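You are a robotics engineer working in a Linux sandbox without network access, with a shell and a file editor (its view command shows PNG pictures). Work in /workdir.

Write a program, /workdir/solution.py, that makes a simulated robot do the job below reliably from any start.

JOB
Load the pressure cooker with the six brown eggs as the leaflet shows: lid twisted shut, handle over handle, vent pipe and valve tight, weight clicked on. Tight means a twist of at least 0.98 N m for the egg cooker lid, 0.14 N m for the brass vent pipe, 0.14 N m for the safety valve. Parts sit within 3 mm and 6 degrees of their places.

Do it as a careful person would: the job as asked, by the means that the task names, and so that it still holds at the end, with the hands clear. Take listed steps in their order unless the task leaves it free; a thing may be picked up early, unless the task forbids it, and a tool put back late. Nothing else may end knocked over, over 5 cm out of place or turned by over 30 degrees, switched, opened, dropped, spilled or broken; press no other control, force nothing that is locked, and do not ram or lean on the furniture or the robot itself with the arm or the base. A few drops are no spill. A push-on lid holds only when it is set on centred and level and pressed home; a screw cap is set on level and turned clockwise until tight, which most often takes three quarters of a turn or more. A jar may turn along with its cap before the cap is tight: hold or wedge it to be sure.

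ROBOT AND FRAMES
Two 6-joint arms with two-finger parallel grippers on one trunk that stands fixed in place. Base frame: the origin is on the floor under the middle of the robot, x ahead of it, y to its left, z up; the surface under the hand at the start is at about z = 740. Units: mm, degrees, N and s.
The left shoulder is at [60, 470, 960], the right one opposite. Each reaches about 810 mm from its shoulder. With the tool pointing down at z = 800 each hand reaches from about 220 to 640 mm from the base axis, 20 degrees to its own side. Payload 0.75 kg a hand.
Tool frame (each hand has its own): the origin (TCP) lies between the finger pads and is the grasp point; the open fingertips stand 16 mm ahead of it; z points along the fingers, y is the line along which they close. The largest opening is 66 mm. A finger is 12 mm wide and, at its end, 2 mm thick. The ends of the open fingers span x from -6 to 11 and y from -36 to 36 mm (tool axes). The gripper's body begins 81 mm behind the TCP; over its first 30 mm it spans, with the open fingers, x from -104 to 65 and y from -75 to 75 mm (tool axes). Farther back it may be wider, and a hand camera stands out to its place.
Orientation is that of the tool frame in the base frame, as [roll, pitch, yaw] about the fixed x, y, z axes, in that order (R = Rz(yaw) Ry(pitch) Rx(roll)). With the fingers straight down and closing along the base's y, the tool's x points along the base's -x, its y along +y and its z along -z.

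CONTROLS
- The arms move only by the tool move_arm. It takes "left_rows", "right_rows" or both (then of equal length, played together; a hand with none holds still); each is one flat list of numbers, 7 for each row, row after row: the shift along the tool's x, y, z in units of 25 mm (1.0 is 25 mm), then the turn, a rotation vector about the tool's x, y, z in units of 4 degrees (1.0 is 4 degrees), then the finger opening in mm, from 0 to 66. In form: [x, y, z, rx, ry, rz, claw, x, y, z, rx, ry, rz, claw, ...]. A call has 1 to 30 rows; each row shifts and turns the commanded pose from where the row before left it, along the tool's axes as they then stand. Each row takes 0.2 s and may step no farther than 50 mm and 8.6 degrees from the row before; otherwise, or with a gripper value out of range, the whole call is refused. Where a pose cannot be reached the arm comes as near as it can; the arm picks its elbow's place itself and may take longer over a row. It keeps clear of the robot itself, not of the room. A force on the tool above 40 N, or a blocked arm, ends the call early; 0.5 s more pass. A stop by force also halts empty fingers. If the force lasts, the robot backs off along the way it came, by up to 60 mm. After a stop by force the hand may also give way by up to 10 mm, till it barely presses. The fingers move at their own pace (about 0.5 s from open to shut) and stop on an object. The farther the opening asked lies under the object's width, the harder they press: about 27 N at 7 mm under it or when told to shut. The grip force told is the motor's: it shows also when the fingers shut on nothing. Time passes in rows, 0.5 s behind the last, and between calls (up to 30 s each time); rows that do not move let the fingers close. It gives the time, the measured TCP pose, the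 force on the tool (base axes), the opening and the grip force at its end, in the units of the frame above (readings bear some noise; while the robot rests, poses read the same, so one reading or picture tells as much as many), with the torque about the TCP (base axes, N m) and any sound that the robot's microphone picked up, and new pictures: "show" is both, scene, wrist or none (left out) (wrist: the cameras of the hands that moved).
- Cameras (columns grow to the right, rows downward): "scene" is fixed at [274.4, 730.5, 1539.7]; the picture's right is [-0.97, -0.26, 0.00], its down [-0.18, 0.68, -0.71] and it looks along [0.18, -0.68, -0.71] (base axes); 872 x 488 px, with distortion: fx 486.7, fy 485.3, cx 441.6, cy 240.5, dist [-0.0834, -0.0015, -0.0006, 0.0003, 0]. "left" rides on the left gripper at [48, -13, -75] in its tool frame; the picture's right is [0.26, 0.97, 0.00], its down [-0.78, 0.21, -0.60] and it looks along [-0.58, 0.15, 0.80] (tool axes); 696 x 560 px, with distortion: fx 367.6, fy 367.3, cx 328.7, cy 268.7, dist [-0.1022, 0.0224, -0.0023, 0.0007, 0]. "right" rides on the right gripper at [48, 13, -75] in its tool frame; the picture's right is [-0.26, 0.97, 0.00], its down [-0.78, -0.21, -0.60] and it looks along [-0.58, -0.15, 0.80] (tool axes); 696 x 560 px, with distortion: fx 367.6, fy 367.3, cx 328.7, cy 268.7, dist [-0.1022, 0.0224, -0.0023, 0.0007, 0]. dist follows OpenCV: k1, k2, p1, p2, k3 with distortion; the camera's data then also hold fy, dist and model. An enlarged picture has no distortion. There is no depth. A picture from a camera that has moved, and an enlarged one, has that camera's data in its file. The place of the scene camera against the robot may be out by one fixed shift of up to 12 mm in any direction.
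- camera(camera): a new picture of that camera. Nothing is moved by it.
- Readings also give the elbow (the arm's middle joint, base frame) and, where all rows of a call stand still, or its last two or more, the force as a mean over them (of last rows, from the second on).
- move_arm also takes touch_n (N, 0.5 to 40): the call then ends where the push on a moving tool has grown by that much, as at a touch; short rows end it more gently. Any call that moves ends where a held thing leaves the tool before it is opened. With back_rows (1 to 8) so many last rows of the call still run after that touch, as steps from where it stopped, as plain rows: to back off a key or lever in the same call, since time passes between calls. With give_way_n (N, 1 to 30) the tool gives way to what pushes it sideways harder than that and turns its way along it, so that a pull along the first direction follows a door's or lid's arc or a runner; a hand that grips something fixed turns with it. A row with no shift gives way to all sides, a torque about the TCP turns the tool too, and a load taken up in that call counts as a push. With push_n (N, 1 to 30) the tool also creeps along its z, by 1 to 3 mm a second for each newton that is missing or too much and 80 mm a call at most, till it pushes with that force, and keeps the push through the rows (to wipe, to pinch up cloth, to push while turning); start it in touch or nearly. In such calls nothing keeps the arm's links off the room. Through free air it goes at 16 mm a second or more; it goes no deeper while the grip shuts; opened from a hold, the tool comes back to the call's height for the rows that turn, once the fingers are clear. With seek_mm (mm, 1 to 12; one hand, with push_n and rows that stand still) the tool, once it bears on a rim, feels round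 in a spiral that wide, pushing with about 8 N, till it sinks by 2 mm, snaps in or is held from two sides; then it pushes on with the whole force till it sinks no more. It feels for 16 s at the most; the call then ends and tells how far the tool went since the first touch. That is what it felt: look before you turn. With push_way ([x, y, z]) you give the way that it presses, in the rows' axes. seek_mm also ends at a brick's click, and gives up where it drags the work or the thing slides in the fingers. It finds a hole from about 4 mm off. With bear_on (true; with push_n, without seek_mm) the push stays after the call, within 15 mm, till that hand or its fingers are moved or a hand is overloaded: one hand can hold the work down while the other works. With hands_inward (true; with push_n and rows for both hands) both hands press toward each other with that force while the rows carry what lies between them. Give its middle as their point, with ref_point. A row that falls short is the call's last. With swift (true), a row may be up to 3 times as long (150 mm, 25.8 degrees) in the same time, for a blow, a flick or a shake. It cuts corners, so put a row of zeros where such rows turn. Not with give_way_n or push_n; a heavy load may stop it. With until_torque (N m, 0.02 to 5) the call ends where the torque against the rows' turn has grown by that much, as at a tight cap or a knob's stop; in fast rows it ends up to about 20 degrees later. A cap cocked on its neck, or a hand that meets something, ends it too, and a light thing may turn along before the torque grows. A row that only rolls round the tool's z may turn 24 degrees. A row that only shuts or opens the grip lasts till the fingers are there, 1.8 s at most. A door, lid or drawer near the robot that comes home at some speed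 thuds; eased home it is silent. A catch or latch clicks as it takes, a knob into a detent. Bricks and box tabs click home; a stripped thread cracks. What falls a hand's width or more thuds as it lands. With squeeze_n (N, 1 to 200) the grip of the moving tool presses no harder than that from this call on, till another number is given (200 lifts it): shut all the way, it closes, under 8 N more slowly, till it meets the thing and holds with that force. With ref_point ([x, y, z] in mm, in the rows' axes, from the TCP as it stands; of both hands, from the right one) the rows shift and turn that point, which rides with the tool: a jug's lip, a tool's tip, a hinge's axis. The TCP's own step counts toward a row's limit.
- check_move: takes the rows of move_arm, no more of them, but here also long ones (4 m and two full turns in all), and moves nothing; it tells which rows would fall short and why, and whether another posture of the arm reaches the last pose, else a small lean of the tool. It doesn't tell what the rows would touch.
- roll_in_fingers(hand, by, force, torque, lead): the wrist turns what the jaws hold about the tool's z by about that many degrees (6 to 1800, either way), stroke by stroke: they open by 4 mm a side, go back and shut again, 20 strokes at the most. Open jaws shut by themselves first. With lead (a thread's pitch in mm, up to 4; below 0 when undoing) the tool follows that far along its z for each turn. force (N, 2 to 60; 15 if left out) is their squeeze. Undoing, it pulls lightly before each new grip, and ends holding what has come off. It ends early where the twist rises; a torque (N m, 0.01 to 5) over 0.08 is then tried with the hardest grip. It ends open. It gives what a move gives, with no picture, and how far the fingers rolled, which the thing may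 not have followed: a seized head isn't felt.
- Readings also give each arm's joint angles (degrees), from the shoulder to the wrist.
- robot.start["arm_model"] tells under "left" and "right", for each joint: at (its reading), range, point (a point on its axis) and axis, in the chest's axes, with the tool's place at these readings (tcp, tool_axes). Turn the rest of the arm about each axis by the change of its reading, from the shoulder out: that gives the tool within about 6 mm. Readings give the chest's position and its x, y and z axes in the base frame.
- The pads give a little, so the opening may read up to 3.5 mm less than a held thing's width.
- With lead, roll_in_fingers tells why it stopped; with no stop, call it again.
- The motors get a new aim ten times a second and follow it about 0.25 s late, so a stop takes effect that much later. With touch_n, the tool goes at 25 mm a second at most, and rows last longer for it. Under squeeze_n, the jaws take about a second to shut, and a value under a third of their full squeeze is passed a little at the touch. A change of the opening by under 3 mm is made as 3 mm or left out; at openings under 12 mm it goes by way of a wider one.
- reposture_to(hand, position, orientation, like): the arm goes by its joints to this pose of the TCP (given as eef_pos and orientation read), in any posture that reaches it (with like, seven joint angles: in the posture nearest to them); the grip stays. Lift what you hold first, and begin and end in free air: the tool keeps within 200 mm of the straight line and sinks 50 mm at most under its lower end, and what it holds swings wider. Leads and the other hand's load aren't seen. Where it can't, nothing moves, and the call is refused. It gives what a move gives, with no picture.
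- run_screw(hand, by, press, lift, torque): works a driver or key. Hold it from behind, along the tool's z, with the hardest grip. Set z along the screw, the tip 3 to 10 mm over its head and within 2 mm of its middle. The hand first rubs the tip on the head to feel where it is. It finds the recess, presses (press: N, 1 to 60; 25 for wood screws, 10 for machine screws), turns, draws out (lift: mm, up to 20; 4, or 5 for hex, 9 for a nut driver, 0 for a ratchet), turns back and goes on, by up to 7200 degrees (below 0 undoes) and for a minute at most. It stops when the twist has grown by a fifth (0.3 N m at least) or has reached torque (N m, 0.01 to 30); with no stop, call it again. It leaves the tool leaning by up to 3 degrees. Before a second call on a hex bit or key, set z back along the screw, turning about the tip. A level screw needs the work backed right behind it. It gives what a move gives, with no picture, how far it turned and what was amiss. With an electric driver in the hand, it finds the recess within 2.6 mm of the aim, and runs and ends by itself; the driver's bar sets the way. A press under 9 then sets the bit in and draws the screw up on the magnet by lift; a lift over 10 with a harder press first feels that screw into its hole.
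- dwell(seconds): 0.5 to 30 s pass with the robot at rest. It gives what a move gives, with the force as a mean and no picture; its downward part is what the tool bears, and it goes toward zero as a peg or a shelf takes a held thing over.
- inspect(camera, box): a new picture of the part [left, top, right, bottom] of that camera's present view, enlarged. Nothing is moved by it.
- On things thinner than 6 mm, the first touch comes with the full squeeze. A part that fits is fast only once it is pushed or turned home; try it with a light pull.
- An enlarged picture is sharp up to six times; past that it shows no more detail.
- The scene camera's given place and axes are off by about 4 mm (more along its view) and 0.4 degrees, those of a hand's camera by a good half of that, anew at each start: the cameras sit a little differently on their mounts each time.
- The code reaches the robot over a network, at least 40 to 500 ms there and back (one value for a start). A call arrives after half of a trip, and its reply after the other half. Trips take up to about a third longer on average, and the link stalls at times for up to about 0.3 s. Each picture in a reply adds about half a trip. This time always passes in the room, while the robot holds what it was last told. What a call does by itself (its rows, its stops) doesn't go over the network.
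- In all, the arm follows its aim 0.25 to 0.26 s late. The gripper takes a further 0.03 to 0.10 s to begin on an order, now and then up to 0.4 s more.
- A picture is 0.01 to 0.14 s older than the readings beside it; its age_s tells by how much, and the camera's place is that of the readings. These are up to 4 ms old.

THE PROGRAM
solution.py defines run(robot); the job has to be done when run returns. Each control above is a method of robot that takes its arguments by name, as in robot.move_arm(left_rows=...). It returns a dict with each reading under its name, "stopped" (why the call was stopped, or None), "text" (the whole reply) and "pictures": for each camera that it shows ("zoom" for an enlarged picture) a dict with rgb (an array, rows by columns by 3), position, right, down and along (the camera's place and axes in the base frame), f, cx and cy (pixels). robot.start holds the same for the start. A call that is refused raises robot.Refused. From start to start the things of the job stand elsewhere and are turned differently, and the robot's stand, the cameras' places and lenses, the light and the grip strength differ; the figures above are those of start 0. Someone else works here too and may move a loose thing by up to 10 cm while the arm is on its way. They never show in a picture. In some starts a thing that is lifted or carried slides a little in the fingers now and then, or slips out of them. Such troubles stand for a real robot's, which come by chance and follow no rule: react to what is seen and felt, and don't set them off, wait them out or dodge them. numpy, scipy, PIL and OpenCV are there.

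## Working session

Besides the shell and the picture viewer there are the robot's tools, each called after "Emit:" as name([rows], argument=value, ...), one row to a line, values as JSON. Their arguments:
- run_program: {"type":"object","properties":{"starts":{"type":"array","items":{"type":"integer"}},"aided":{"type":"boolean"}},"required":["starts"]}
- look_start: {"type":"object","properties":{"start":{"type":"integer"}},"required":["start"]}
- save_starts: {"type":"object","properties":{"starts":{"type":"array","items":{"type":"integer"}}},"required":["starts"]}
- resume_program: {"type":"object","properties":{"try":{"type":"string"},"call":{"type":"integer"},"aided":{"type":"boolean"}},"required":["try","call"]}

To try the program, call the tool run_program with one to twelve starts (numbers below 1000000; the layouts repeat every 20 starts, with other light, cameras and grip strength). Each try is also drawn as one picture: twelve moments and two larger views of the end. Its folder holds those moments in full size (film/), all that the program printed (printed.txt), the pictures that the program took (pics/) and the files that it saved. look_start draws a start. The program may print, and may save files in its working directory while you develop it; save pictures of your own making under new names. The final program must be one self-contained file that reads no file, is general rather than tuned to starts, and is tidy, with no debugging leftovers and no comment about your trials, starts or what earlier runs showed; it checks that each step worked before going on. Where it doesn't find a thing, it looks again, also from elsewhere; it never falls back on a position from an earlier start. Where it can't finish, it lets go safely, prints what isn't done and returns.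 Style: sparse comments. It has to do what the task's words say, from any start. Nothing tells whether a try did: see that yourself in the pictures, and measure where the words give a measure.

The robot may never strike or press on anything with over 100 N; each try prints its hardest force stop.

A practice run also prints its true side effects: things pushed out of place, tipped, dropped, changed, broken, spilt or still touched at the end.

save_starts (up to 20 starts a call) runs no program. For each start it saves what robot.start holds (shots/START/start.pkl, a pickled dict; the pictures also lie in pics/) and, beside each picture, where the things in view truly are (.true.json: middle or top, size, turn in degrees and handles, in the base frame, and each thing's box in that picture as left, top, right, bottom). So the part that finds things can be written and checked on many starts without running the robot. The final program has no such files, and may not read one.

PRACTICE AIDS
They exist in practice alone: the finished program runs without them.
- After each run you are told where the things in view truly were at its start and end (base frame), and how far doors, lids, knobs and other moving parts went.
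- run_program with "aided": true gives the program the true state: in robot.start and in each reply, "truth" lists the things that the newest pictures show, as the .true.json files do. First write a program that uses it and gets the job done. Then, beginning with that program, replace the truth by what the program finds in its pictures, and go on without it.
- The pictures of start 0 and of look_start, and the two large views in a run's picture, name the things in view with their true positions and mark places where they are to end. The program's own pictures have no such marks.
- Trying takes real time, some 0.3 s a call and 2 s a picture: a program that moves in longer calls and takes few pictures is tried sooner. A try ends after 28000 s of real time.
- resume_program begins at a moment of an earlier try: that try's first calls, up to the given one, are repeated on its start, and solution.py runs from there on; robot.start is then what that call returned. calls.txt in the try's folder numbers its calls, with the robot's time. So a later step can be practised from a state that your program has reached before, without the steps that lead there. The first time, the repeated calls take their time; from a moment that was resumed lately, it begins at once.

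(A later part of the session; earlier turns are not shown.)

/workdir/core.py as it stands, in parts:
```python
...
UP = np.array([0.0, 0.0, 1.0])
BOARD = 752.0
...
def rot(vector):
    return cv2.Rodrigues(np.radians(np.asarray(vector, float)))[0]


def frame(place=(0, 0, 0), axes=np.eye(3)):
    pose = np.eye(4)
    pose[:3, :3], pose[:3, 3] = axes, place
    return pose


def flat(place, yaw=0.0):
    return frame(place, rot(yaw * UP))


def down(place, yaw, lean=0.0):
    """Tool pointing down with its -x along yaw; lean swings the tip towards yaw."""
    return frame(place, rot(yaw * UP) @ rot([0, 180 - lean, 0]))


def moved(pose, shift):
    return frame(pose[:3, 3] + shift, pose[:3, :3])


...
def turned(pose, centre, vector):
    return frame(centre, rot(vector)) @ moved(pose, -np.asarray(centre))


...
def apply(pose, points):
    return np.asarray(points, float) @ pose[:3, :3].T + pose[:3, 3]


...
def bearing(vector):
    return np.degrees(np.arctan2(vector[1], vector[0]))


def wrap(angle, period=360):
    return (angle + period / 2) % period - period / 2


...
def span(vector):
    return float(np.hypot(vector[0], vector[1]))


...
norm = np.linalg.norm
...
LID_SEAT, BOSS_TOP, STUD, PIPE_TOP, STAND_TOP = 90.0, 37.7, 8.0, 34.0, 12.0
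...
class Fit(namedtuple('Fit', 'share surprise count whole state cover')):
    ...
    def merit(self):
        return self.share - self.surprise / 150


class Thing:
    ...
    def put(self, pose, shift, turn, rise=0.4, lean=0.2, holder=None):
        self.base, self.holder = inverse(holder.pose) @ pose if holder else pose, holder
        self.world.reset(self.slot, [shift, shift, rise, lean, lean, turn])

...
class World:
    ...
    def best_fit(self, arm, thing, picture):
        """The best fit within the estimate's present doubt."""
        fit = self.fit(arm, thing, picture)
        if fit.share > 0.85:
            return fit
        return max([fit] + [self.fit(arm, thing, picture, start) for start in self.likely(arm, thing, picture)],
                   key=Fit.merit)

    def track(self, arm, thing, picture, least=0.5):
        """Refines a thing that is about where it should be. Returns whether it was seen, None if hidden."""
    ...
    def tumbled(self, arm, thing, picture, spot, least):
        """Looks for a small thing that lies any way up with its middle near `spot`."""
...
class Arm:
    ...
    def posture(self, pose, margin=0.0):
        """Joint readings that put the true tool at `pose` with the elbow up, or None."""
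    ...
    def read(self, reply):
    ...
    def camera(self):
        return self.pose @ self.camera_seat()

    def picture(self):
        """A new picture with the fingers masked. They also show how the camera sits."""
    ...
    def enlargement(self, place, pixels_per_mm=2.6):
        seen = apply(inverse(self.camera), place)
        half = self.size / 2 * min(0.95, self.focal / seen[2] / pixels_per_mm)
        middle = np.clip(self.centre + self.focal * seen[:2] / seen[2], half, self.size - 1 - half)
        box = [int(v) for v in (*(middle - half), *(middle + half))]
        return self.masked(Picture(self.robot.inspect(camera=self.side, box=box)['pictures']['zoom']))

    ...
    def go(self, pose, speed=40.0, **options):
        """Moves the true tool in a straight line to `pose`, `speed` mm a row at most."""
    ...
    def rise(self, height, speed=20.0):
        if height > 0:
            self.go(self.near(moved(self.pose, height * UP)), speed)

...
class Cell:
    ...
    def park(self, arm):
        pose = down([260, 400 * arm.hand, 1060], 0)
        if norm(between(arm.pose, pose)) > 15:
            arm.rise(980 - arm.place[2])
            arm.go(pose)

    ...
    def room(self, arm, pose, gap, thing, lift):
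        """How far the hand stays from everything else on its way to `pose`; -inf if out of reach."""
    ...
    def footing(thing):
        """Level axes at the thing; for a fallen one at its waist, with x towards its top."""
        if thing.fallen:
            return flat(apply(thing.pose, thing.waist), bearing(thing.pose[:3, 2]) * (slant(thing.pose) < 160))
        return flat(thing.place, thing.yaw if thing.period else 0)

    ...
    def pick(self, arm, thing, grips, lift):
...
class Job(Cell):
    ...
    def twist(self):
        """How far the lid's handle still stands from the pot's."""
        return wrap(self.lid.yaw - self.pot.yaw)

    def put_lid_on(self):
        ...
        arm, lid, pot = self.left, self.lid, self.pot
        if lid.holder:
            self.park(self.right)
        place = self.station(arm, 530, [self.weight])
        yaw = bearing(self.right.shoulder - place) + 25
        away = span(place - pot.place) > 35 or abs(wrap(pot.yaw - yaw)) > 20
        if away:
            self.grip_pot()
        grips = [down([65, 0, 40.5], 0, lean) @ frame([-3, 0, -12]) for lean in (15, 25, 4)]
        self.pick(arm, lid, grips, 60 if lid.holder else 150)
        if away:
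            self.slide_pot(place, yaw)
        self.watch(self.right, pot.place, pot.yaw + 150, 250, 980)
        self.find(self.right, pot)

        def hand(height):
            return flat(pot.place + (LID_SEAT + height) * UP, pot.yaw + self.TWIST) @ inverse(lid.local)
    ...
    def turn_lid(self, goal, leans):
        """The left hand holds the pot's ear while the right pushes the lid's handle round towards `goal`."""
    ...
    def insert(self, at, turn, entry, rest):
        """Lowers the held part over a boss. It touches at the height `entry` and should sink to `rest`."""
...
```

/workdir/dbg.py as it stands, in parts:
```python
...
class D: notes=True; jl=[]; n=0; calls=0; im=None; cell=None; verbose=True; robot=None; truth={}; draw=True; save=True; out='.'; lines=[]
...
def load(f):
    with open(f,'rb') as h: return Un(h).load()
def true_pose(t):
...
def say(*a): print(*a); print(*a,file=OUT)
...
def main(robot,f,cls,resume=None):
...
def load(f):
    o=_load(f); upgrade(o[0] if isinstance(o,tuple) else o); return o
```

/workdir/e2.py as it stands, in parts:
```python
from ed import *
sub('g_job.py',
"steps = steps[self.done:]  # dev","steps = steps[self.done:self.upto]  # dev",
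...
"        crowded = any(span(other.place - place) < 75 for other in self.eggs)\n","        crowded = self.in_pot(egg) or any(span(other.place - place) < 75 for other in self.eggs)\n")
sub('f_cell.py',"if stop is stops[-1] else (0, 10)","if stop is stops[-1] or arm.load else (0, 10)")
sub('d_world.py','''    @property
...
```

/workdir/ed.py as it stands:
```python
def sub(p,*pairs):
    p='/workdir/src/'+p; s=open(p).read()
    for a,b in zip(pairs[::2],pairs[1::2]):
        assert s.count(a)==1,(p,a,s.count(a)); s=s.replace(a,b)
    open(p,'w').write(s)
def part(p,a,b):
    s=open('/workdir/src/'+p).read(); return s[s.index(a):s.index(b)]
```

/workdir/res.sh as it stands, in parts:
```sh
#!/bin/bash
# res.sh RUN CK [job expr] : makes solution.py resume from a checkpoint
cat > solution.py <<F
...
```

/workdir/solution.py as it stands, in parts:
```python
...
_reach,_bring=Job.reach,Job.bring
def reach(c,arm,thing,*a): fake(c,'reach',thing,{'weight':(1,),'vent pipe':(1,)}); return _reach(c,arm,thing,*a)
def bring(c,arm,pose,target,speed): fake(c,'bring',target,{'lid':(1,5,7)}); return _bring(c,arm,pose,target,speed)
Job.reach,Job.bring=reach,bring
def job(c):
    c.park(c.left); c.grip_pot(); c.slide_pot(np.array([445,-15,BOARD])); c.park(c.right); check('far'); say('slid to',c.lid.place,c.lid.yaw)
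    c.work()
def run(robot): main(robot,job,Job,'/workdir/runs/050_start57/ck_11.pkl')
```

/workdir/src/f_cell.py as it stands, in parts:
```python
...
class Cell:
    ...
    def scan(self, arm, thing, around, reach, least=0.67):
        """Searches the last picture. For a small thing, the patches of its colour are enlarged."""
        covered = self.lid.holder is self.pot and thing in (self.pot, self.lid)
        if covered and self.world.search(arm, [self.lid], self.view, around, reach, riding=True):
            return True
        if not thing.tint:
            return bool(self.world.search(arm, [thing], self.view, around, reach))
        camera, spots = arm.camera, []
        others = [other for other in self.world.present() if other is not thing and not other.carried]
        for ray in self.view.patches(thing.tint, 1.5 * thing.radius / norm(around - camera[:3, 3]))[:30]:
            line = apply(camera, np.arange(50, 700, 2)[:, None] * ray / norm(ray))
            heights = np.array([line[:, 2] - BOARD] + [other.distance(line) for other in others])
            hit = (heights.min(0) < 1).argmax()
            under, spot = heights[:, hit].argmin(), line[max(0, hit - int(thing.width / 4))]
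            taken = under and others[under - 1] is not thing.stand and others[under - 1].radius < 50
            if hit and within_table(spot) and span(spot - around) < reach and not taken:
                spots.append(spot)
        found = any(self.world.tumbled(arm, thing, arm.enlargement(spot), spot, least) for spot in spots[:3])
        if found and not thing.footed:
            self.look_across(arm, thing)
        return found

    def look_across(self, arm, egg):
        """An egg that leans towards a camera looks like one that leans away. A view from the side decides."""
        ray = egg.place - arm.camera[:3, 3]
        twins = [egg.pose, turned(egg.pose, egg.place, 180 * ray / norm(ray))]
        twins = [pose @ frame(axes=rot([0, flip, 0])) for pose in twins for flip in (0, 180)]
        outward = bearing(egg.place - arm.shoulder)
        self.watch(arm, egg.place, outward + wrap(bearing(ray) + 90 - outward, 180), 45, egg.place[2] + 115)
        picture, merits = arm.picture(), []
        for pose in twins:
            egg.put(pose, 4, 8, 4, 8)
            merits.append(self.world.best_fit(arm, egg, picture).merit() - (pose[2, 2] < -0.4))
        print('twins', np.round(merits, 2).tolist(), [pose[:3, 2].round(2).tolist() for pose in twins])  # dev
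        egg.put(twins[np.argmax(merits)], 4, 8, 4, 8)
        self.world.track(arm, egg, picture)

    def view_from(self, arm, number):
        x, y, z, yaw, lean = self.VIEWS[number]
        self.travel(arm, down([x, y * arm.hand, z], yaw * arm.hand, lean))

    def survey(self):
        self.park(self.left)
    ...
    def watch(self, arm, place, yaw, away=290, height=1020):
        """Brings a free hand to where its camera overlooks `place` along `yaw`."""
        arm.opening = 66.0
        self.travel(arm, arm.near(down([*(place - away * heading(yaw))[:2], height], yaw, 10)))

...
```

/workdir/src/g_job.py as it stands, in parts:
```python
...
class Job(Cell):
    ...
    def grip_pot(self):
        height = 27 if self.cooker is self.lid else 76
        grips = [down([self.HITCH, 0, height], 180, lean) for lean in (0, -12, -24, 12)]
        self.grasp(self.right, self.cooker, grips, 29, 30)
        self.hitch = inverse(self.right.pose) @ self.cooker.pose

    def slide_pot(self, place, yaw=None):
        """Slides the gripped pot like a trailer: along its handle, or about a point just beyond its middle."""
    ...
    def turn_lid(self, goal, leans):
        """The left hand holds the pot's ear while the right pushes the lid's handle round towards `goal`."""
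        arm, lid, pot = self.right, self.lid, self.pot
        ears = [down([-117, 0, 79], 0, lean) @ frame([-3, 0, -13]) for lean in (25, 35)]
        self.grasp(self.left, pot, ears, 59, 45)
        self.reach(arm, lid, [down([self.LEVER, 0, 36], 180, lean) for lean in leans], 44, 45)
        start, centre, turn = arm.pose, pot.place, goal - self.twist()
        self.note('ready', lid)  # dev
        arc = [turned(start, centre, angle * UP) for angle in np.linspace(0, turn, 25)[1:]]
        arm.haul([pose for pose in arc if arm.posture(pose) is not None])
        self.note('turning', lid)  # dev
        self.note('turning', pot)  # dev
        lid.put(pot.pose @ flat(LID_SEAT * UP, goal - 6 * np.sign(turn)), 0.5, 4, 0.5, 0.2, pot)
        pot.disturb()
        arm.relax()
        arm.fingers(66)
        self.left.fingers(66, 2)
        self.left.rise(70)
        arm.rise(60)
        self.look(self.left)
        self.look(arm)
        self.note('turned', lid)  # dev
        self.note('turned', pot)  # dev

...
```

```bash
cd /workdir; sed -n '/slid to/,$p' runs/051_start57/log.txt | cut -c1-330
```

```text
slid to [451.1 -15.4 841.9] -73.87529880410148
   [559] r n18 at [ 503.5 -188.8  949.6] lag [-3.   2.5  4.3  0.7 -0.5 -0.1] F [-9.4 -6.5 -2.5] M [0.09, -0.02, -0.1] gap 65.5
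  look 103 [560] right at [ 503.5 -188.8  949.6]
     fingers 0.92/1/90; lid 0.75/1/242 [450.7 -15.6 841.9] 286.1
   [561] r n3 at [ 499.4 -187.   909. ] lag [ 0.6  0.4  5.   0.3 -0.4  0.2] F [8.4 6.1 0.8] M [-0.08, 0.01, 0.04] gap 44.8
  look 104 [562] right at [ 499.4 -187.   909. ]
     lid 0.74/2/237 [450.8 -15.3 841.9] 286.1
   [563] r n3 at [ 499.2 -185.4  899.5] lag [ 0.9 -0.8  1.3 -0.1 -0.3  0. ] F [1.3 0.3 3.1] M [-0.07, 0.07, -0.04] gap 44.8 supp 0.6
   [564] r n2 at [ 499.1 -186.   892.2] lag [ 1.  -0.3  0.6 -0.1 -0.  -0.4] F [1.2 0.6 3.1] M [-0.03, 0.1, -0.04] gap 44.8 supp 0.4
   [565] r n2 at [ 500.1 -186.6  885.5] lag [ 0.   0.3 -0.7 -0.1  0.5 -0.2] F [ 1.  -0.4  2.4] M [-0.02, 0.11, 0.08] gap 44.8 supp -0.1
   [566] r n3 at [ 498.9 -186.2  876.4] lag [ 1.2 -0.1  0.5 -0.1 -0.2 -0.1] F [-2.1 -0.2  2.2] M [-0.09, 0.04, 0.07] gap 44.8 supp -0.3
   [567] r n2 at [ 499.6 -187.   866.8] lag [ 0.5  0.7  2.1  0.4 -0.4  0.1] F [-5.1 -3.8  1.6] M [0.08, -0.05, 0.07] gap 44.8 supp -0.9
   [568] r fingers 0 {'squeeze_n': 200} gap 29.6 force 33.1 at [ 500.1 -186.9  866.7]
   [569] r fingers 0 {} gap 29.6 force 32.6 at [ 500.2 -187.   866.5]
   [570] r n3 at [ 480.2 -195.1  866.5] lag [-5.6  2.6  0.5 -0.1  0.4  0.5] F [11.9  6.2  1. ] M [-0.04, 0.23, -0.06] gap 29.6 supp -1.5
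   [571] r n2 at [ 477.  -196.   866.6] lag [-8.1  6.1  0.4 -0.1  0.5  1.3] F [12.   5.8  0.8] M [0.01, 0.23, -0.12] gap 29.6 supp -1.7
   [572] r n11 at [ 474.9 -103.5  866.9] lag [-11.9  13.3   0.1   0.8   0.1   1.4] F [-10.1 -15.8  -1.2] M [0.09, -0.24, 0.12] gap 29.6 supp -3.7
   [573] r n2 at [467.7 -94.1 867.1] lag [-16.7  17.2  -0.1   0.7   0.4   2.1] F [ 2.9 -4.3 -0.3] M [-0.02, 0.41, 0.07] gap 29.6 supp -2.8
   [575] r fingers 56 {} gap 55.5 force 0.0 at [468.4 -93.6 867.6]
   [576] r n6 at [470.2 -92.7 958.9] lag [-1.8 -0.8 -1.4 -0.1  0.2  0.1] F [-11.5 -10.8  -3.3] M [0.05, -0.01, -0.03] gap 55.5
   [577] r n2 at [ 459.2  -98.  1015.4] lag [-3.6  1.3  4.6  0.4  0.1  0.1] F [9.1 9.1 2.5] M [-0.09, 0.04, -0.02] gap 55.5
  look 105 [578] right at [ 459.2  -98.  1015.4]
     lid 0.84/4/201 [450.1  81.3 841.8] 275.7
   NOTE slid: lid est [450.1  81.3 841.8] yaw 275.7 tilt 0.2 [ 0.1 -0.1] | true [458.9  81.3 842. ] yaw 275 tilt 0 z [842.0, 896.0] 
   [580] r n16 at [ 252.5 -399.5 1057.1] lag [ 7.5 -0.5  2.  -0.9  0.9  0.1] F [4.2 1.7 3.4] M [-0.01, -0.09, 0.07] gap 55.5
[580] FAKE reach vent pipe by [57.8 17.3  0. ]
   [581] l n7 at [427.  383.9 929.5] lag [ 1.   4.5  3.1 -0.2 -0.2  0.5] F [-6.3  1.3 -1.3] M [0.01, 0.09, -0.1] gap 65.9
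   [582] l n2 at [427.2 386.5 869.4] lag [ 0.7  1.6 -0.8  0.3 -0.5  0.1] F [ 0.5 -0.9  2.5] M [0.04, 0.03, 0.03] gap 65.9
  look 106 [583] left at [427.2 386.5 869.4]
   [584] inspect {'camera': 'left', 'box': [33, 0, 695, 532]} | None | 0.93 times; it has an f, cx and cy of its own
     NO vent pipe 0.06/1/73 [427.4 388.  764. ]
  look 107 [584] zoom {'camera': 'left', 'box': [33, 0, 695, 532]}
     S:vent pipe 0.74/0/51 [370.  371.7 774.9] t10.6 axis [-0.02, 0.18, -0.98] merits [0.68, 0.65, 0.64, 0.63, 0.56]
Again: the hand does not get to the vent pipe
   [586] r fingers 66 {} gap 65.5 force 0.1 at [ 251.4 -399.1 1056.3]
   [588] l fingers 66 {} gap 65.9 force 0.0 at [427.7 385.9 866.7]
   [589] l n8 at [428.1 386.6 923.8] lag [-0.5 -0.7  3.   0.1 -0.2 -0.1] F [ 1.2  0.4 -3.5] M [-0.01, -0.01, -0.07] gap 65.9
   [590] l n4 at [428.3 388.2 979.7] lag [-0.2 -1.6  0.3 -0.   0.2 -0.1] F [-0.2 -0.6 -3.9] M [0.0, -0.1, 0.02] gap 65.9
   [591] l n6 at [ 259.9  403.8 1062.5] lag [ 0.  -4.  -2.7  0.1  1.  -0.7] F [ 3.8 -1.4  2.8] M [-0.02, -0.09, 0.1] gap 65.9
Stopped: the fallen vent pipe cannot be taken. Not done: screwing the vent pipe in, screwing the safety valve in, clicking the weight on
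   [593] r fingers 66 {} gap 65.5 force 0.0 at [ 251.5 -399.2 1056.5]
   [595] l fingers 66 {} gap 65.9 force 0.1 at [ 258.1  403.8 1061.9]
calls 595 looks 107 cpu 19 wall 141
```

View /workdir/runs/051_start57/look107.jpg

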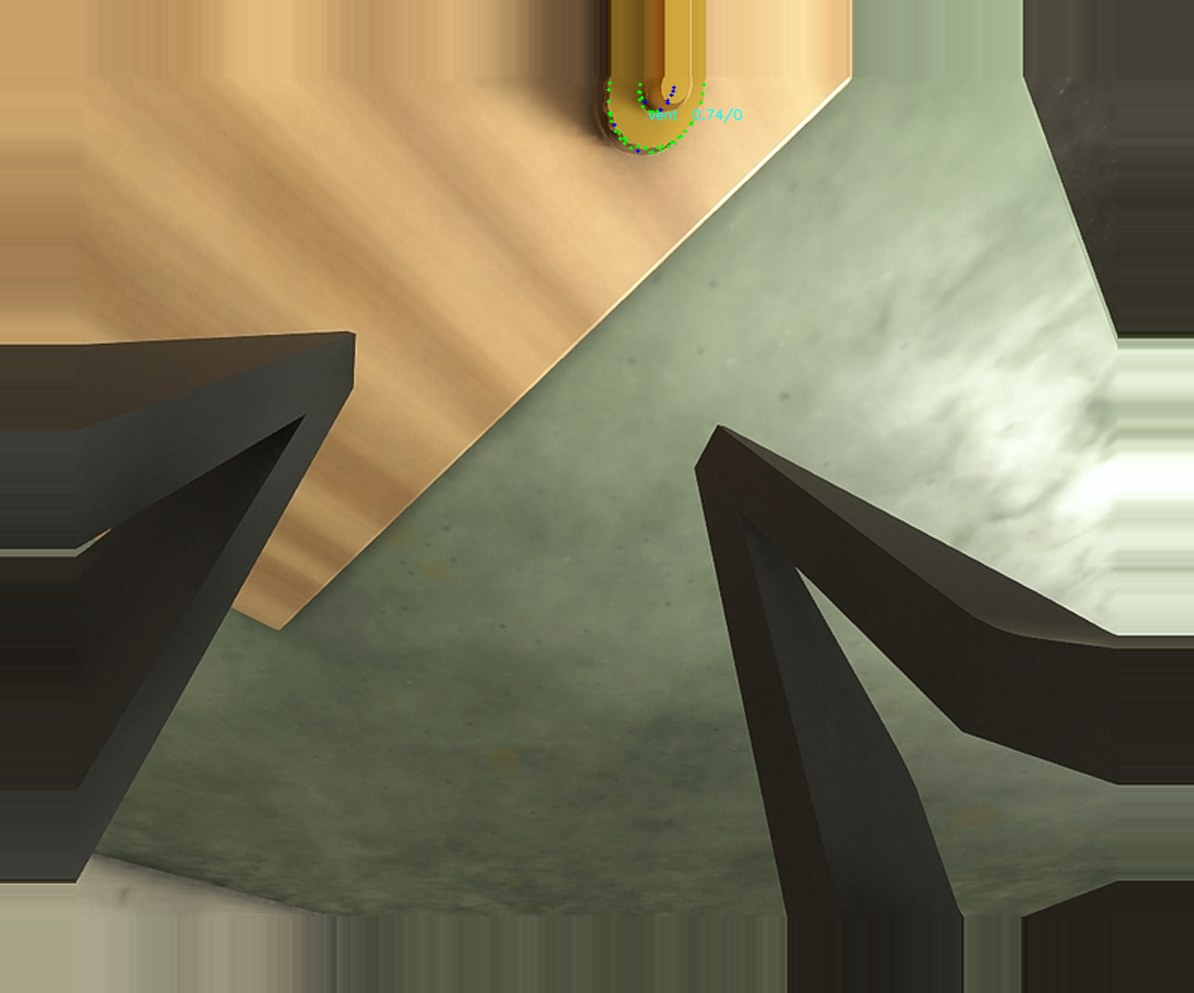

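```bash
cd /workdir; cat > e3.py <<'E'
from ed import *
old=part('f_cell.py','        found = any(self.world.tumbled','    def view_from')
sub('f_cell.py',old,'''        found = any(self.world.tumbled(arm, thing, arm.enlargement(spot), spot, least) for spot in spots[:3])
        if found:
            self.look_across(arm, thing)
        return found

    def look_across(self, arm, thing):
        """What leans towards a camera looks much like what leans away. A view from the side decides."""
        spot, outward = apply(thing.pose, thing.waist), bearing(thing.place - arm.shoulder)
        ray = spot - arm.camera[:3, 3]
        side = outward + wrap(bearing(ray) + 90 - outward, 180)
        self.watch(arm, spot, side, *((170, 1000) if thing.footed else (45, spot[2] + 115)))
        self.view = arm.picture()
        if thing.footed:
            self.world.tumbled(arm, thing, arm.enlargement(spot), spot, 0.62)
            return
        twins = [thing.pose, turned(thing.pose, thing.place, 180 * ray / norm(ray))]
        twins, merits = [pose @ frame(axes=rot([0, flip, 0])) for pose in twins for flip in (0, 180)], []
        for pose in twins:
            thing.put(pose, 4, 8, 4, 8)
            merits.append(self.world.best_fit(arm, thing, self.view).merit() - (pose[2, 2] < -0.4))
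        print('twins', np.round(merits, 2).tolist(), [pose[:3, 2].round(2).tolist() for pose in twins])  # dev
        thing.put(twins[np.argmax(merits)], 4, 8, 4, 8)
        self.world.track(arm, thing, self.view)

''')
E
python3 e3.py; python3 build.py; python3 - <<'E'
s=open('solution.py').read()
s=s[:s.index('def job(c)')]+"def run(robot): main(robot,Job.work,Job,'/workdir/runs/051_start57/look106.pkl')\n"
s=s.replace("'vent pipe':(1,)","'safety valve':(1,)")
open('solution.py','w').write(s)
E
sed -n 578,584p runs/051_start57/calls.txt | cut -c1-100
```

```text
578 768.1 s camera
579 768.7 s camera
580 772.6 s move_arm
581 774.7 s move_arm
582 775.7 s move_arm
583 775.9 s camera
584 776.6 s inspect
```

Emit:
resume_program(try="051_start57", call=583, aided=true)

```text
start 57: the program ran to its end; ended at 1183 s after 270 calls; force stops 0; side effects: none; picture: runs/052_start57/film.png
truly, at the start (base frame, mm): egg rack middle [570.0, -275.0, 797.0], turned -90.0 degrees; brown egg middle [433.0, -270.0, 785.0], turned -90.0 degrees; brown egg middle [433.0, -335.0, 785.0], turned -90.0 degrees; brown egg middle [433.0, -400.0, 785.0], turned -90.0 degrees; brown egg middle [371.0, -270.0, 785.0], turned -90.0 degrees; brown egg middle [371.0, -335.0, 785.0], turned -90.0 degrees; brown egg middle [371.0, -400.0, 785.0], turned -90.0 degrees; egg cooker lid middle [502.0, 236.0, 779.0], turned -55.0 degrees; brass vent pipe middle [380.0, 370.0, 777.0], turned -90.0 degrees; safety valve middle [380.0, 305.0, 768.0], turned -90.0 degrees; whistle weight middle [380.0, 240.0, 770.0], turned -90.0 degrees; egg cooker pot middle [508.0, -51.0, 802.0], turned -50.0 degrees; cooker parts board middle [500.0, -20.0, 754.0], turned -90.0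 degrees
truly, at the end (base frame, mm): egg cooker lid middle [464.0, 24.0, 869.0], turned 6.0 degrees; brass vent pipe middle [458.0, 82.0, 893.0], turned -8.0 degrees; safety valve middle [453.0, 140.0, 884.0], turned -5.0 degrees; whistle weight middle [458.0, 82.0, 910.0], turned 158.0 degrees
[24] FAKE bring lid by [-68.6 -44.7   0. ]
[83] twists [0.0, 0.0, 0.18, 0.25] 22.2
[89] FAKE reach safety valve by [85.  22.4  0. ]
[171] twists [0.0, 0.0, 0.2, 0.28] 22.2
[177] FAKE reach weight by [67.7 -0.9  0. ]
[207] FAKE bring lid by [32.2 75.6  0. ]
[243] FAKE bring lid by [66.9 47.1  0. ]
step 14 done at t=1175/1175 attempt 0
calls 270 looks 163 cpu 60 wall 703
```

```bash
cd /workdir; cat > solution.py <<'E'
import sys; sys.path.insert(0,'/workdir')
from dbg import *
def job(c):
    lid,pot=c.lid,c.pot
    a,b=lid.pose,pot.pose
    pot.put(b,2,2); lid.put(a,.5,1,holder=pot); pot.watched=True; lid.rest=0
    c.left.rise(40); c.park(c.left)
    c.turn_lid(c.TWIST+10,(24,12)); say('twist',c.twist())
    if c.twist()<c.TWIST+1: c.turn_lid(c.TWIST+12,(24,12)); say('twist',c.twist())
    c.park(c.right)
    grips=[down([65,0,40.5],0,lean)@frame([-3,0,-12]) for lean in (15,4,-8)]
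    c.pick(c.left,lid,grips,60); c.left.go(moved(c.left.pose,[0,220,0]),15)
    for t in (c.rack,*c.eggs): t.shown=True
    c.watch(c.right,pot.place,pot.yaw+150,100,960); 
    r=D.robot.camera(camera='right')
    for t in r['truth']:
        n,p,y=true_pose(t)
        if n=='pot': P,Y=p,y
    for t in r['truth']:
        n,p,y=true_pose(t)
        if n in('egg','rack'): say(n,'r %.1f'%span(p-P),'ang %.1f'%wrap((bearing(p-P) if n=='egg' else y)-Y-30,60),'z',p[2],'tilt',t['tilt'])
def run(robot): main(robot,job,Job,'/workdir/runs/052_start57/ck_14.pkl')
E
tail -12 runs/052_start57/calls.txt; grep -n "checkpoint 14" runs/052_start57/log.txt; grep "NOTE checked" runs/049_start57/log.txt | cut -c1-220
```

```text
842 1169.4 s move_arm
843 1169.5 s camera
844 1172.6 s move_arm
845 1172.8 s camera
846 1174.9 s move_arm
847 1175.0 s camera
848 1175.6 s camera
849 1176.5 s move_arm
850 1177.9 s move_arm
851 1178.8 s move_arm
852 1180.2 s move_arm
853 1183.2 s move_arm
327:== checkpoint 14 call 265
   NOTE checked True [-0.1  0.1  0.2]: egg est [ 426.9 -168.   791.5] yaw 131.0 tilt 1.4 [-0.5  1.3] | true [ 434. -170.  791.] yaw 0 tilt 0 z [763.0, 819.0] 
   NOTE checked True [-0.1 -0.1  0.3]: egg est [495.  -94.3 791.5] yaw 47.4 tilt 1.4 [-0.2 -1.3] | true [502. -97. 791.] yaw 0 tilt 1 z [762.0, 820.0] 
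   NOTE checked True [-0.3 -0.1  0.1]: egg est [396.8 -72.3 791.4] yaw 8.1 tilt 0.4 [-0.3 -0.2] | true [404. -74. 791.] yaw 0 tilt 1 z [763.0, 820.0] 
   NOTE checked True [-0.2  0.1 -0.1]: egg est [ 482.2 -150.7  791.2] yaw 198.8 tilt 2.7 [2.6 0.8] | true [ 489. -153.  791.] yaw 0 tilt 0 z [763.0, 819.0] 
   NOTE checked True [-0.2  0.  -0. ]: egg est [452.3 -54.9 791.3] yaw 3.1 tilt 2.0 [-1.9  0.6] | true [460. -57. 791.] yaw 0 tilt 1 z [763.0, 820.0] 
   NOTE checked True [-0.1  0.1  0.3]: egg est [ 384.3 -128.6  791.6] yaw 33.0 tilt 1.1 [-0.3 -1. ] | true [ 391. -130.  791.] yaw 0 tilt 1 z [763.0, 820.0] 
   NOTE checked [-0.1 -0.   4. ] 0.3: rack est [ 439.8 -111.5  756.1] yaw 317.3 tilt 0.1 [-0.1  0. ] | true [ 447. -114.  756.] yaw 257 tilt 0 z [756.0, 846.0] 
   NOTE checked: pot est [ 439.7 -111.6  752.1] yaw 227.0 tilt 0.0 [0. 0.] | true [ 447.1 -113.5  752. ] yaw 227 tilt 0 z [752.0, 852.0] 
```

Emit:
resume_program(try="052_start57", call=848, aided=true)

```text
start 57: the program ran to its end; ended at 1262 s after 76 calls; force stops 0; side effects: none; picture: runs/053_start57/film.png
truly, at the start (base frame, mm): egg rack middle [570.0, -275.0, 797.0], turned -90.0 degrees; brown egg middle [433.0, -270.0, 785.0], turned -90.0 degrees; brown egg middle [433.0, -335.0, 785.0], turned -90.0 degrees; brown egg middle [433.0, -400.0, 785.0], turned -90.0 degrees; brown egg middle [371.0, -270.0, 785.0], turned -90.0 degrees; brown egg middle [371.0, -335.0, 785.0], turned -90.0 degrees; brown egg middle [371.0, -400.0, 785.0], turned -90.0 degrees; egg cooker lid middle [502.0, 236.0, 779.0], turned -55.0 degrees; brass vent pipe middle [380.0, 370.0, 777.0], turned -90.0 degrees; safety valve middle [380.0, 305.0, 768.0], turned -90.0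 degrees; whistle weight middle [380.0, 240.0, 770.0], turned -90.0 degrees; egg cooker pot middle [508.0, -51.0, 802.0], turned -50.0 degrees; cooker parts board middle [500.0, -20.0, 754.0], turned -90.0 degrees
truly, at the end (base frame, mm): egg cooker lid middle [483.0, 29.0, 869.0], turned 16.0 degrees; brass vent pipe middle [467.0, 85.0, 893.0], turned 3.0 degrees; safety valve middle [451.0, 140.0, 884.0], turned 6.0 degrees; whistle weight middle [467.0, 85.0, 910.0], turned 168.0 degrees; egg cooker pot middle [473.0, 37.0, 802.0], turned 8.0 degrees; cooker parts board middle [500.0, -20.0, 754.0], turned -90.0 degrees
twist 8.363736864781004
twist 32.2727595766566
   ~^^^^^^^^^^^^^^^^^^^^^^^^^
  File "solution.py", line 12, in job
    c.pick(c.left,lid,grips,60); c.left.go(moved(c.left.pose,[0,220,0]),15)
    ~~~~~~^^^^^^^^^^^^^^^^^^^^^
  File "/workdir/core.py", line 1289, in pick
    self.grasp(arm, thing, grips, thing.width, lift)
    ~~~~~~~~~~^^^^^^^^^^^^^^^^^^^^^^^^^^^^^^^^^^^^^^
  File "/workdir/core.py", line 1278, in grasp
    pose = self.reach(arm, thing, grips, min(66, width + play), lift)
  File "/workdir/core.py", line 1261, in reach
    grip = self.choose(arm, thing, grips, gap, lift)
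  File "/workdir/core.py", line 1235, in choose
    raise Mishap(f'there is no way to take the {thing.name}')
core.Mishap: there is no way to take the lid

calls 341 looks 175 cpu 9 wall 142
```

```bash
cd /workdir; rm -rf src_ctx12; cp -r src src_ctx12; grep -v "supp" runs/053_start57/log.txt | cut -c1-250 | head -90
```

```text
   [266] l n3 at [ 426.9  105.9 1049.4] lag [ 0.1  1.  -2.5  0.3  0.3  0. ] F [ 1.7 -2.4 -1.6] M [0.0, -0.08, -0.04] gap 0.0
   [267] l n11 at [ 252.2  398.5 1056.5] lag [7.9 1.6 3.1 1.1 0.6 0.2] F [ 3.8 -1.8  3.8] M [-0.03, -0.06, 0.1] gap 0.0
   [268] l n15 at [441.1 206.6 962.2] lag [-3.4 -4.   6.5 -0.6 -0.4  0.1] F [-5.5  4.1 -1.3] M [0.07, 0.04, 0.06] gap 65.9
   [269] l n2 at [438.2 201.7 929.3] lag [-0.5  1.  -0.3  0.2  0.3  0.3] F [1.1 0.5 3.3] M [0.05, 0.09, 0.0] gap 65.9
  look 164 [270] left at [438.2 201.7 929.3]
     lid 0.88/0/173 [449.8  83.1 842. ] 276.3; pot 0.88/4/42 [449.9  83.4 752.1] 275.4; weight 0.84/4/73 [449.8  82.9 891.6]; safety valve 0.83/1/71 [443.4 140.6 879.6] 25.8
   [271] l n3 at [437.9 201.7 888.5] lag [ 0.8  0.7  0.7 -0.  -0.3  0.3] F [ 1.5 -0.7  3.2] M [0.07, 0.12, 0.06] gap 65.9
  look 165 [272] left at [437.9 201.7 888.5]
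     lid 0.82/5/140 [449.8  83.4 841.9] 276.2; pot 0.87/2/102 [449.9  83.6 752.1] 275.4; weight 0.88/3/74 [449.9  83.  890.9]; safety valve 0.80/1/70 [443.4 140.9 879.3] 25.8
   [279] l fingers 0 {'squeeze_n': 200} gap 59.9 force 32.7 at [439.1 202.1 844.3]
   [280] l fingers 0 {} gap 59.9 force 33.3 at [439.1 202.1 844.3]
   [281] r n17 at [467.4 -64.6 960.1] lag [-1.5 -1.2  6.1  0.4 -0.3 -0.3] F [-10.2  -7.9  -2.7] M [-0.02, -0.04, -0.07] gap 65.5
   [282] r n1 at [465.9 -66.4 952.8] lag [ 0.   0.6 10.   0.8 -0.7  0.1] F [11.5  8.9  0.5] M [-0.08, 0.07, -0.06] gap 65.5
  look 166 [283] right at [465.9 -66.4 952.8]
     lid 0.87/2/196 [449.8  83.9 841.8] 276.2; pot 0.85/1/49 [450.   84.  752.2] 275.4; weight 0.77/0/72 [450.   83.5 891.1]
   [284] r n2 at [466.4 -65.5 923.2] lag [-0.4  0.3 -0.3  0.2  0.2 -0.3] F [0.4 0.7 2.8] M [-0.12, 0.04, 0.0] gap 43.7
  look 167 [285] right at [466.4 -65.5 923.2]
     lid 0.86/1/189 [449.8  83.9 841.8] 276.1; pot 0.85/1/59 [450.   84.1 752.2] 275.4; weight 0.85/1/72 [450.   83.5 891.1]
   NOTE ready: lid est [449.8  83.9 841.8] yaw 276.1 tilt 0.1 [-0.1  0. ] | true [457.9  82.2 842. ] yaw 276 tilt 0 z [842.0, 896.0] 
   NOTE turning: lid est [449.8  83.9 841.8] yaw 276.1 tilt 0.1 [-0.1  0. ] | true [464.9  84.5 842. ] yaw 285 tilt 0 z [842.0, 896.0] 
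   NOTE turning: pot est [450.   84.  752.2] yaw 275.4 tilt 0.1 [-0.1 -0. ] | true [465.1  84.1 752. ] yaw 277 tilt 0 z [752.0, 852.0] 
   [297] r fingers 66 {} gap 65.9 force 0.1 at [501.9 -47.6 875.1]
   [298] l fingers 66 {} gap 65.9 force 0.0 at [440.3 204.6 843.6]
   [299] l n5 at [441.5 206.1 912.3] lag [-1.2 -1.6  1.4 -0.2  0.  -0.4] F [-0.6  0.5 -3.5] M [-0.04, -0.03, -0.03] gap 65.9
   [300] r n5 at [485.7 -65.1 934.5] lag [-1.1  0.8  0.7  0.1 -0.   0.2] F [13.1  8.8  0.3] M [0.14, -0.09, 0.02] gap 65.9
  look 168 [301] left at [441.7 206.  913.1]
     NO lid 0.40/4/198 [456.3  85.7 842.1] 308.2; pot 0.90/5/71 [456.3  86.2 752.3] 277.5; weight 0.82/1/72 [456.4  85.8 891.3]; safety valve 0.74/9/64 [440.8 140.6 879. ] 36.0
  look 169 [302] right at [485.7 -65.1 934.5]
     lid 0.85/3/191 [456.6  86.3 841.9] 285.7; pot 0.86/3/52 [457.   86.4 752.3] 277.4; weight 0.86/1/74 [456.9  85.9 891.2]
   NOTE turned: lid est [456.6  86.3 841.9] yaw 285.7 tilt 0.1 [-0.1 -0.1] | true [464.9  84.5 842. ] yaw 285 tilt 0 z [842.0, 896.0] 
   NOTE turned: pot est [457.   86.3 752.3] yaw 277.4 tilt 0.1 [-0.1 -0. ] | true [465.1  84.1 752. ] yaw 277 tilt 0 z [752.0, 852.0] 
twist 8.363736864781004
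   [305] l n1 at [441.9 206.2 929. ] lag [-0.3 -1.1  0.4 -0.2  0.1 -0.1] F [-0.4  0.7 -3.7] M [-0.06, -0.03, -0.02] gap 65.9
  look 170 [306] left at [441.9 206.2 929. ]
     lid 0.86/1/190 [456.6  86.4 841.6] 285.8; pot 0.86/2/51 [456.8  86.4 752.3] 277.5; weight 0.81/0/72 [456.7  86.1 890.8]; safety valve 0.75/1/69 [440.9 141.5 879.1] 35.6
   [307] l n3 at [440.2 204.2 889.4] lag [ 1.   0.9  0.1  0.1 -0.4  0.1] F [1.6 0.6 3. ] M [0.09, 0.06, 0.02] gap 65.9
  look 171 [308] left at [440.2 204.2 889.4]
     lid 0.80/5/156 [456.5  86.3 841.7] 285.7; pot 0.89/1/103 [456.7  86.5 752.3] 277.5; weight 0.84/1/73 [456.7  86.  890.8]; safety valve 0.87/1/61 [440.9 141.1 878.8] 35.3
   [315] l fingers 0 {'squeeze_n': 200} gap 59.9 force 33.0 at [441.5 205.2 844.8]
   [316] l fingers 0 {} gap 59.9 force 32.9 at [441.5 205.2 844.8]
   [317] r n2 at [492.8 -64.7 963.4] lag [-1.4  1.1 -0.7 -0.1 -0.1 -0.1] F [ 1.7  0.4 -4.2] M [0.05, -0.03, 0.09] gap 65.9
  look 172 [318] right at [492.8 -64.7 963.4]
     lid 0.81/1/187 [456.4  86.3 841.5] 285.7; pot 0.81/1/42 [456.6  86.3 752.3] 277.5; weight 0.80/1/70 [456.6  86.  890.8]
   [319] r n3 at [497.6 -59.3 922.7] lag [-0.5  1.2 -0.1  0.1  0.1  0.1] F [1.2 0.9 3. ] M [-0.11, 0.05, -0.03] gap 43.7
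  look 173 [320] right at [497.6 -59.3 922.7]
     lid 0.82/1/182 [456.4  86.3 841.6] 285.7; pot 0.86/0/52 [456.6  86.3 752.4] 277.5; weight 0.83/0/71 [456.5  86.  890.9]
   NOTE ready: lid est [456.4  86.2 841.6] yaw 285.7 tilt 0.1 [-0.1 -0. ] | true [464.9  84.5 842. ] yaw 285 tilt 0 z [842.0, 896.0] 
   NOTE turning: lid est [456.4  86.2 841.6] yaw 285.7 tilt 0.1 [-0.1 -0. ] | true [466.9  84.2 842. ] yaw 286 tilt 0 z [842.0, 896.0] 
   NOTE turning: pot est [456.6  86.3 752.4] yaw 277.5 tilt 0.1 [-0.1 -0. ] | true [466.3  85.  752. ] yaw 278 tilt 0 z [752.0, 852.0] 
   [332] r fingers 66 {} gap 65.9 force 0.0 at [508.1 -49.6 873.6]
   [333] l fingers 66 {} gap 65.9 force 0.0 at [440.9 205.7 843.6]
   [334] l n5 at [441.6 207.8 914. ] lag [-0.8 -2.2 -0.2  0.   0.   0. ] F [-0.9  0.3 -4. ] M [-0.05, -0.05, -0.04] gap 65.9
   [335] r n5 at [492.  -65.9 933.4] lag [-1.4 -0.2  0.4  0.   0.1 -0.1] F [12.7 10.3 -0.4] M [0.08, -0.09, 0.03] gap 65.9
  look 174 [336] left at [441.7 207.5 915.1]
     NO lid 0.48/1/196 [458.4  86.2 842.1] 309.2; pot 0.90/2/66 [458.4  86.8 752.4] 278.3; weight 0.83/1/72 [458.3  86.4 891.3]; NO safety valve 0.12/14/63 [432.8 137.4 879.2] 46.1
  look 175 [337] right at [492.  -65.9 933.4]
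     NO lid 0.23/2/178 [458.3  87.2 842.1] 314.2; pot 0.61/2/79 [458.8  87.2 752.4] 278.4; weight 0.84/0/73 [458.5  87.  891.4]; NO safety valve 0.14/7/43 [429.1 136.  879.3] 50.6
   NOTE turned: lid est [458.4  87.1 842.2] yaw 310.7 tilt 0.1 [-0.1 -0. ] | true [466.9  85.2 842. ] yaw 286 tilt 0 z [842.0, 896.0] 
   NOTE turned: pot est [458.7  87.1 752.4] yaw 278.4 tilt 0.1 [-0.1 -0. ] | true [466.3  85.  752. ] yaw 278 tilt 0 z [752.0, 852.0] 
twist 32.2727595766566
   [340] r n4 at [480.5 -77.9 983.1] lag [-0.4  0.9 -3.1 -0.2  0.1  0.3] F [14.  10.   2.2] M [-0.09, 0.04, 0.03] gap 65.9
   [341] r n19 at [ 253.5 -398.7 1061.1] lag [ 6.6 -1.  -0.7 -0.8  1.2 -0.2] F [4.1 2.  2.4] M [0.08, -0.07, 0.06] gap 65.9
   ~^^^^^^^^^^^^^^^^^^^^^^^^^
  File "solution.py", line 12, in job
    c.pick(c.left,lid,grips,60); c.left.go(moved(c.left.pose,[0,220,0]),15)
    ~~~~~~^^^^^^^^^^^^^^^^^^^^^
  File "/workdir/core.py", line 1289, in pick
    self.grasp(arm, thing, grips, thing.width, lift)
    ~~~~~~~~~~^^^^^^^^^^^^^^^^^^^^^^^^^^^^^^^^^^^^^^
  File "/workdir/core.py", line 1278, in grasp
    pose = self.reach(arm, thing, grips, min(66, width + play), lift)
  File "/workdir/core.py", line 1261, in reach
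    grip = self.choose(arm, thing, grips, gap, lift)
  File "/workdir/core.py", line 1235, in choose
    raise Mishap(f'there is no way to take the {thing.name}')
core.Mishap: there is no way to take the lid

calls 341 looks 175 cpu 9 wall 142
```

```bash
cd /workdir; cat > t36.py <<'E'
import glob,re,numpy as np
V=lambda s:np.array(s.split(),float)
for f in sorted(glob.glob('runs/04[1-9]*/log.txt')+glob.glob('runs/05*/log.txt')):
    s=open(f).read()
    for m in re.finditer(r'NOTE ready: lid est \[(.*?)\] yaw (\S+).*\n.*? r n(\d+) at \[(.*?)\].*\n.*NOTE turning: lid.*true.*? yaw (\d+).*\n.*NOTE turning: pot est \[.*?\] yaw (\S+).*true.*? yaw (\d+)',s):
        c,h=V(m[1]),V(m[4]); b=np.degrees(np.arctan2(*(h-c)[1::-1]))%360
        print(f[5:16],'n',m[3],'before %.0f'%(float(m[2])-float(m[6])),'hand-pot %.1f'%(b-float(m[6])),'true twist',int(m[5])-int(m[7]),'pot turned %.0f'%(int(m[7])-float(m[6])))
E
python3 t36.py
```

```text
041_start33 n 24 before 26 hand-pot -5.7 true twist -3 pot turned -0
041_start33 n 24 before 25 hand-pot -0.8 true twist 4 pot turned -2
042_start37 n 24 before 25 hand-pot -0.7 true twist 3 pot turned -1
042_start38 n 24 before 24 hand-pot -0.2 true twist 6 pot turned -2
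042_start39 n 24 before 25 hand-pot -1.3 true twist 3 pot turned -1
042_start40 n 24 before 24 hand-pot -0.2 true twist 5 pot turned -1
042_start41 n 24 before 25 hand-pot -0.8 true twist 2 pot turned -1
042_start42 n 24 before 25 hand-pot -0.9 true twist 6 pot turned -2
042_start43 n 24 before 25 hand-pot -0.7 true twist 5 pot turned -2
042_start44 n 24 before 25 hand-pot -0.7 true twist 3 pot turned 0
042_start45 n 24 before 25 hand-pot -0.7 true twist 6 pot turned -3
042_start46 n 24 before 25 hand-pot -1.3 true twist 4 pot turned -1
042_start47 n 24 before 25 hand-pot -0.7 true twist 4 pot turned -1
042_start48 n 24 before 24 hand-pot 0.3 true twist 6 pot turned -1
050_start57 n 24 before 25 hand-pot -0.5 true twist 5 pot turned -2
053_start57 n 12 before 1 hand-pot 15.6 true twist 8 pot turned 2
053_start57 n 5 before 8 hand-pot 12.7 true twist 8 pot turned 0
```

```bash
cd /workdir; cat > e3.py <<'E'
from ed import *
sub('g_job.py',
'''        lid.put(pot.pose @ flat(LID_SEAT * UP, goal - 6 * np.sign(turn)), 0.5, 4, 0.5, 0.2, pot)
''','''        reached = bearing(arm.place - centre) - 5 * np.sign(turn)
        lid.put(flat(centre + LID_SEAT * UP, reached), 0.5, 4, 0.5, 0.2, pot)
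''')
E
python3 e3.py; python3 build.py; python3 - <<'E'
s=open('solution.py').read()
s=s.replace("    a,b=lid.pose,pot.pose\n","    c.left.rise(40); c.park(c.left); c.grip_pot(); c.slide_pot(np.array([440,60,BOARD]),256)\n    a,b=lid.pose,pot.pose\n").replace("    c.left.rise(40); c.park(c.left)\n    c.turn","    c.turn")
s=s.replace("c.pick(c.left,lid,grips,60);","c.room=lambda *a:9; D.save=False; c.pick(c.left,lid,grips,60);")
open('solution.py','w').write(s)
E
cat solution.py
```

```text
import sys; sys.path.insert(0,'/workdir')
from dbg import *
def job(c):
    lid,pot=c.lid,c.pot
    c.left.rise(40); c.park(c.left); c.grip_pot(); c.slide_pot(np.array([440,60,BOARD]),256)
    a,b=lid.pose,pot.pose
    pot.put(b,2,2); lid.put(a,.5,1,holder=pot); pot.watched=True; lid.rest=0
    c.turn_lid(c.TWIST+10,(24,12)); say('twist',c.twist())
    if c.twist()<c.TWIST+1: c.turn_lid(c.TWIST+12,(24,12)); say('twist',c.twist())
    c.park(c.right)
    grips=[down([65,0,40.5],0,lean)@frame([-3,0,-12]) for lean in (15,4,-8)]
    c.room=lambda *a:9; D.save=False; c.pick(c.left,lid,grips,60); c.left.go(moved(c.left.pose,[0,220,0]),15)
    for t in (c.rack,*c.eggs): t.shown=True
    c.watch(c.right,pot.place,pot.yaw+150,100,960); 
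    r=D.robot.camera(camera='right')
    for t in r['truth']:
        n,p,y=true_pose(t)
        if n=='pot': P,Y=p,y
    for t in r['truth']:
        n,p,y=true_pose(t)
        if n in('egg','rack'): say(n,'r %.1f'%span(p-P),'ang %.1f'%wrap((bearing(p-P) if n=='egg' else y)-Y-30,60),'z',p[2],'tilt',t['tilt'])
def run(robot): main(robot,job,Job,'/workdir/runs/052_start57/ck_14.pkl')
```

```bash
cd /workdir; sed -i 's/c.room=lambda \*a:9; D.save=False; //' solution.py; grep -c lambda solution.py
```

```text
0
```

Emit:
resume_program(try="052_start57", call=848, aided=true)

```text
start 57: the program ran to its end; ended at 1257 s after 65 calls; force stops 0; side effects: none; picture: runs/054_start57/film.png
truly, at the start (base frame, mm): egg rack middle [570.0, -275.0, 797.0], turned -90.0 degrees; brown egg middle [433.0, -270.0, 785.0], turned -90.0 degrees; brown egg middle [433.0, -335.0, 785.0], turned -90.0 degrees; brown egg middle [433.0, -400.0, 785.0], turned -90.0 degrees; brown egg middle [371.0, -270.0, 785.0], turned -90.0 degrees; brown egg middle [371.0, -335.0, 785.0], turned -90.0 degrees; brown egg middle [371.0, -400.0, 785.0], turned -90.0 degrees; egg cooker lid middle [502.0, 236.0, 779.0], turned -55.0 degrees; brass vent pipe middle [380.0, 370.0, 777.0], turned -90.0 degrees; safety valve middle [380.0, 305.0, 768.0], turned -90.0 degrees; whistle weight middle [380.0, 240.0, 770.0], turned -90.0 degrees; egg cooker pot middle [508.0, -51.0, 802.0], turned -50.0 degrees; cooker parts board middle [500.0, -20.0, 754.0], turned -90.0 degrees
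truly, at the end (base frame, mm): egg cooker lid middle [463.0, 2.0, 870.0], turned 16.0 degrees; brass vent pipe middle [447.0, 58.0, 894.0], turned 3.0 degrees; safety valve middle [431.0, 113.0, 885.0], turned 6.0 degrees; whistle weight middle [447.0, 58.0, 911.0], turned 168.0 degrees; egg cooker pot middle [435.0, 10.0, 802.0], turned -14.0 degrees; cooker parts board middle [500.0, -20.0, 754.0], turned -90.0 degrees
twist 29.832261617902105
   ~^^^^^^^^^^^^^^^^^^^^^^^^^
  File "solution.py", line 12, in job
    c.pick(c.left,lid,grips,60); c.left.go(moved(c.left.pose,[0,220,0]),15)
    ~~~~~~^^^^^^^^^^^^^^^^^^^^^
  File "/workdir/core.py", line 1289, in pick
    self.grasp(arm, thing, grips, thing.width, lift)
    ~~~~~~~~~~^^^^^^^^^^^^^^^^^^^^^^^^^^^^^^^^^^^^^^
  File "/workdir/core.py", line 1278, in grasp
    pose = self.reach(arm, thing, grips, min(66, width + play), lift)
  File "/workdir/core.py", line 1261, in reach
    grip = self.choose(arm, thing, grips, gap, lift)
  File "/workdir/core.py", line 1235, in choose
    raise Mishap(f'there is no way to take the {thing.name}')
core.Mishap: there is no way to take the lid

calls 330 looks 172 cpu 7 wall 125
```

```bash
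cd /workdir; cat > t37.py <<'E'
from dbg import *
c=load('runs/054_start57/look172.pkl')[0]
lid=c.lid; print(lid.place,lid.yaw%360,c.pot.yaw%360)
for shown in (True,False):
  for t in (c.pipe,c.valve,c.weight): t.shown=shown
  for lean in (-8,4,15,25,35):
    g=down([65,0,40.5],0,lean)@frame([-3,0,-12]); p=c.footing(lid)@g
    print(shown,lean,round(c.room(c.left,p,43.5,lid,60),1),c.left.posture(p,8) is not None,c.left.posture(moved(p,60*UP),4) is not None, round(norm(apply(p,[0,0,-200])-c.left.shoulder)))
E
python3 t37.py
```

```text
[437.8  58.9 842.1] 286.9332758078957 256.9223388153045
True -8 -inf False False 661
True 4 -inf False False 621
True 15 -inf True False 584
True 25 18.8 True True 551
True 35 12.8 True True 519
False -8 -inf False False 661
False 4 -inf False False 621
False 15 -inf True False 584
False 25 25.2 True True 551
False 35 24.3 True True 519
```

```bash
cd /workdir; sed -i 's/(15,4,-8)/(15,25,35)/' solution.py; sed -i 's/for lean in (15, 25, 4)\]/for lean in (15, 25, 4, 35)]/' src/g_job.py; python3 build.py; grep -c "15, 25, 4, 35" core.py
```

```text
1
```

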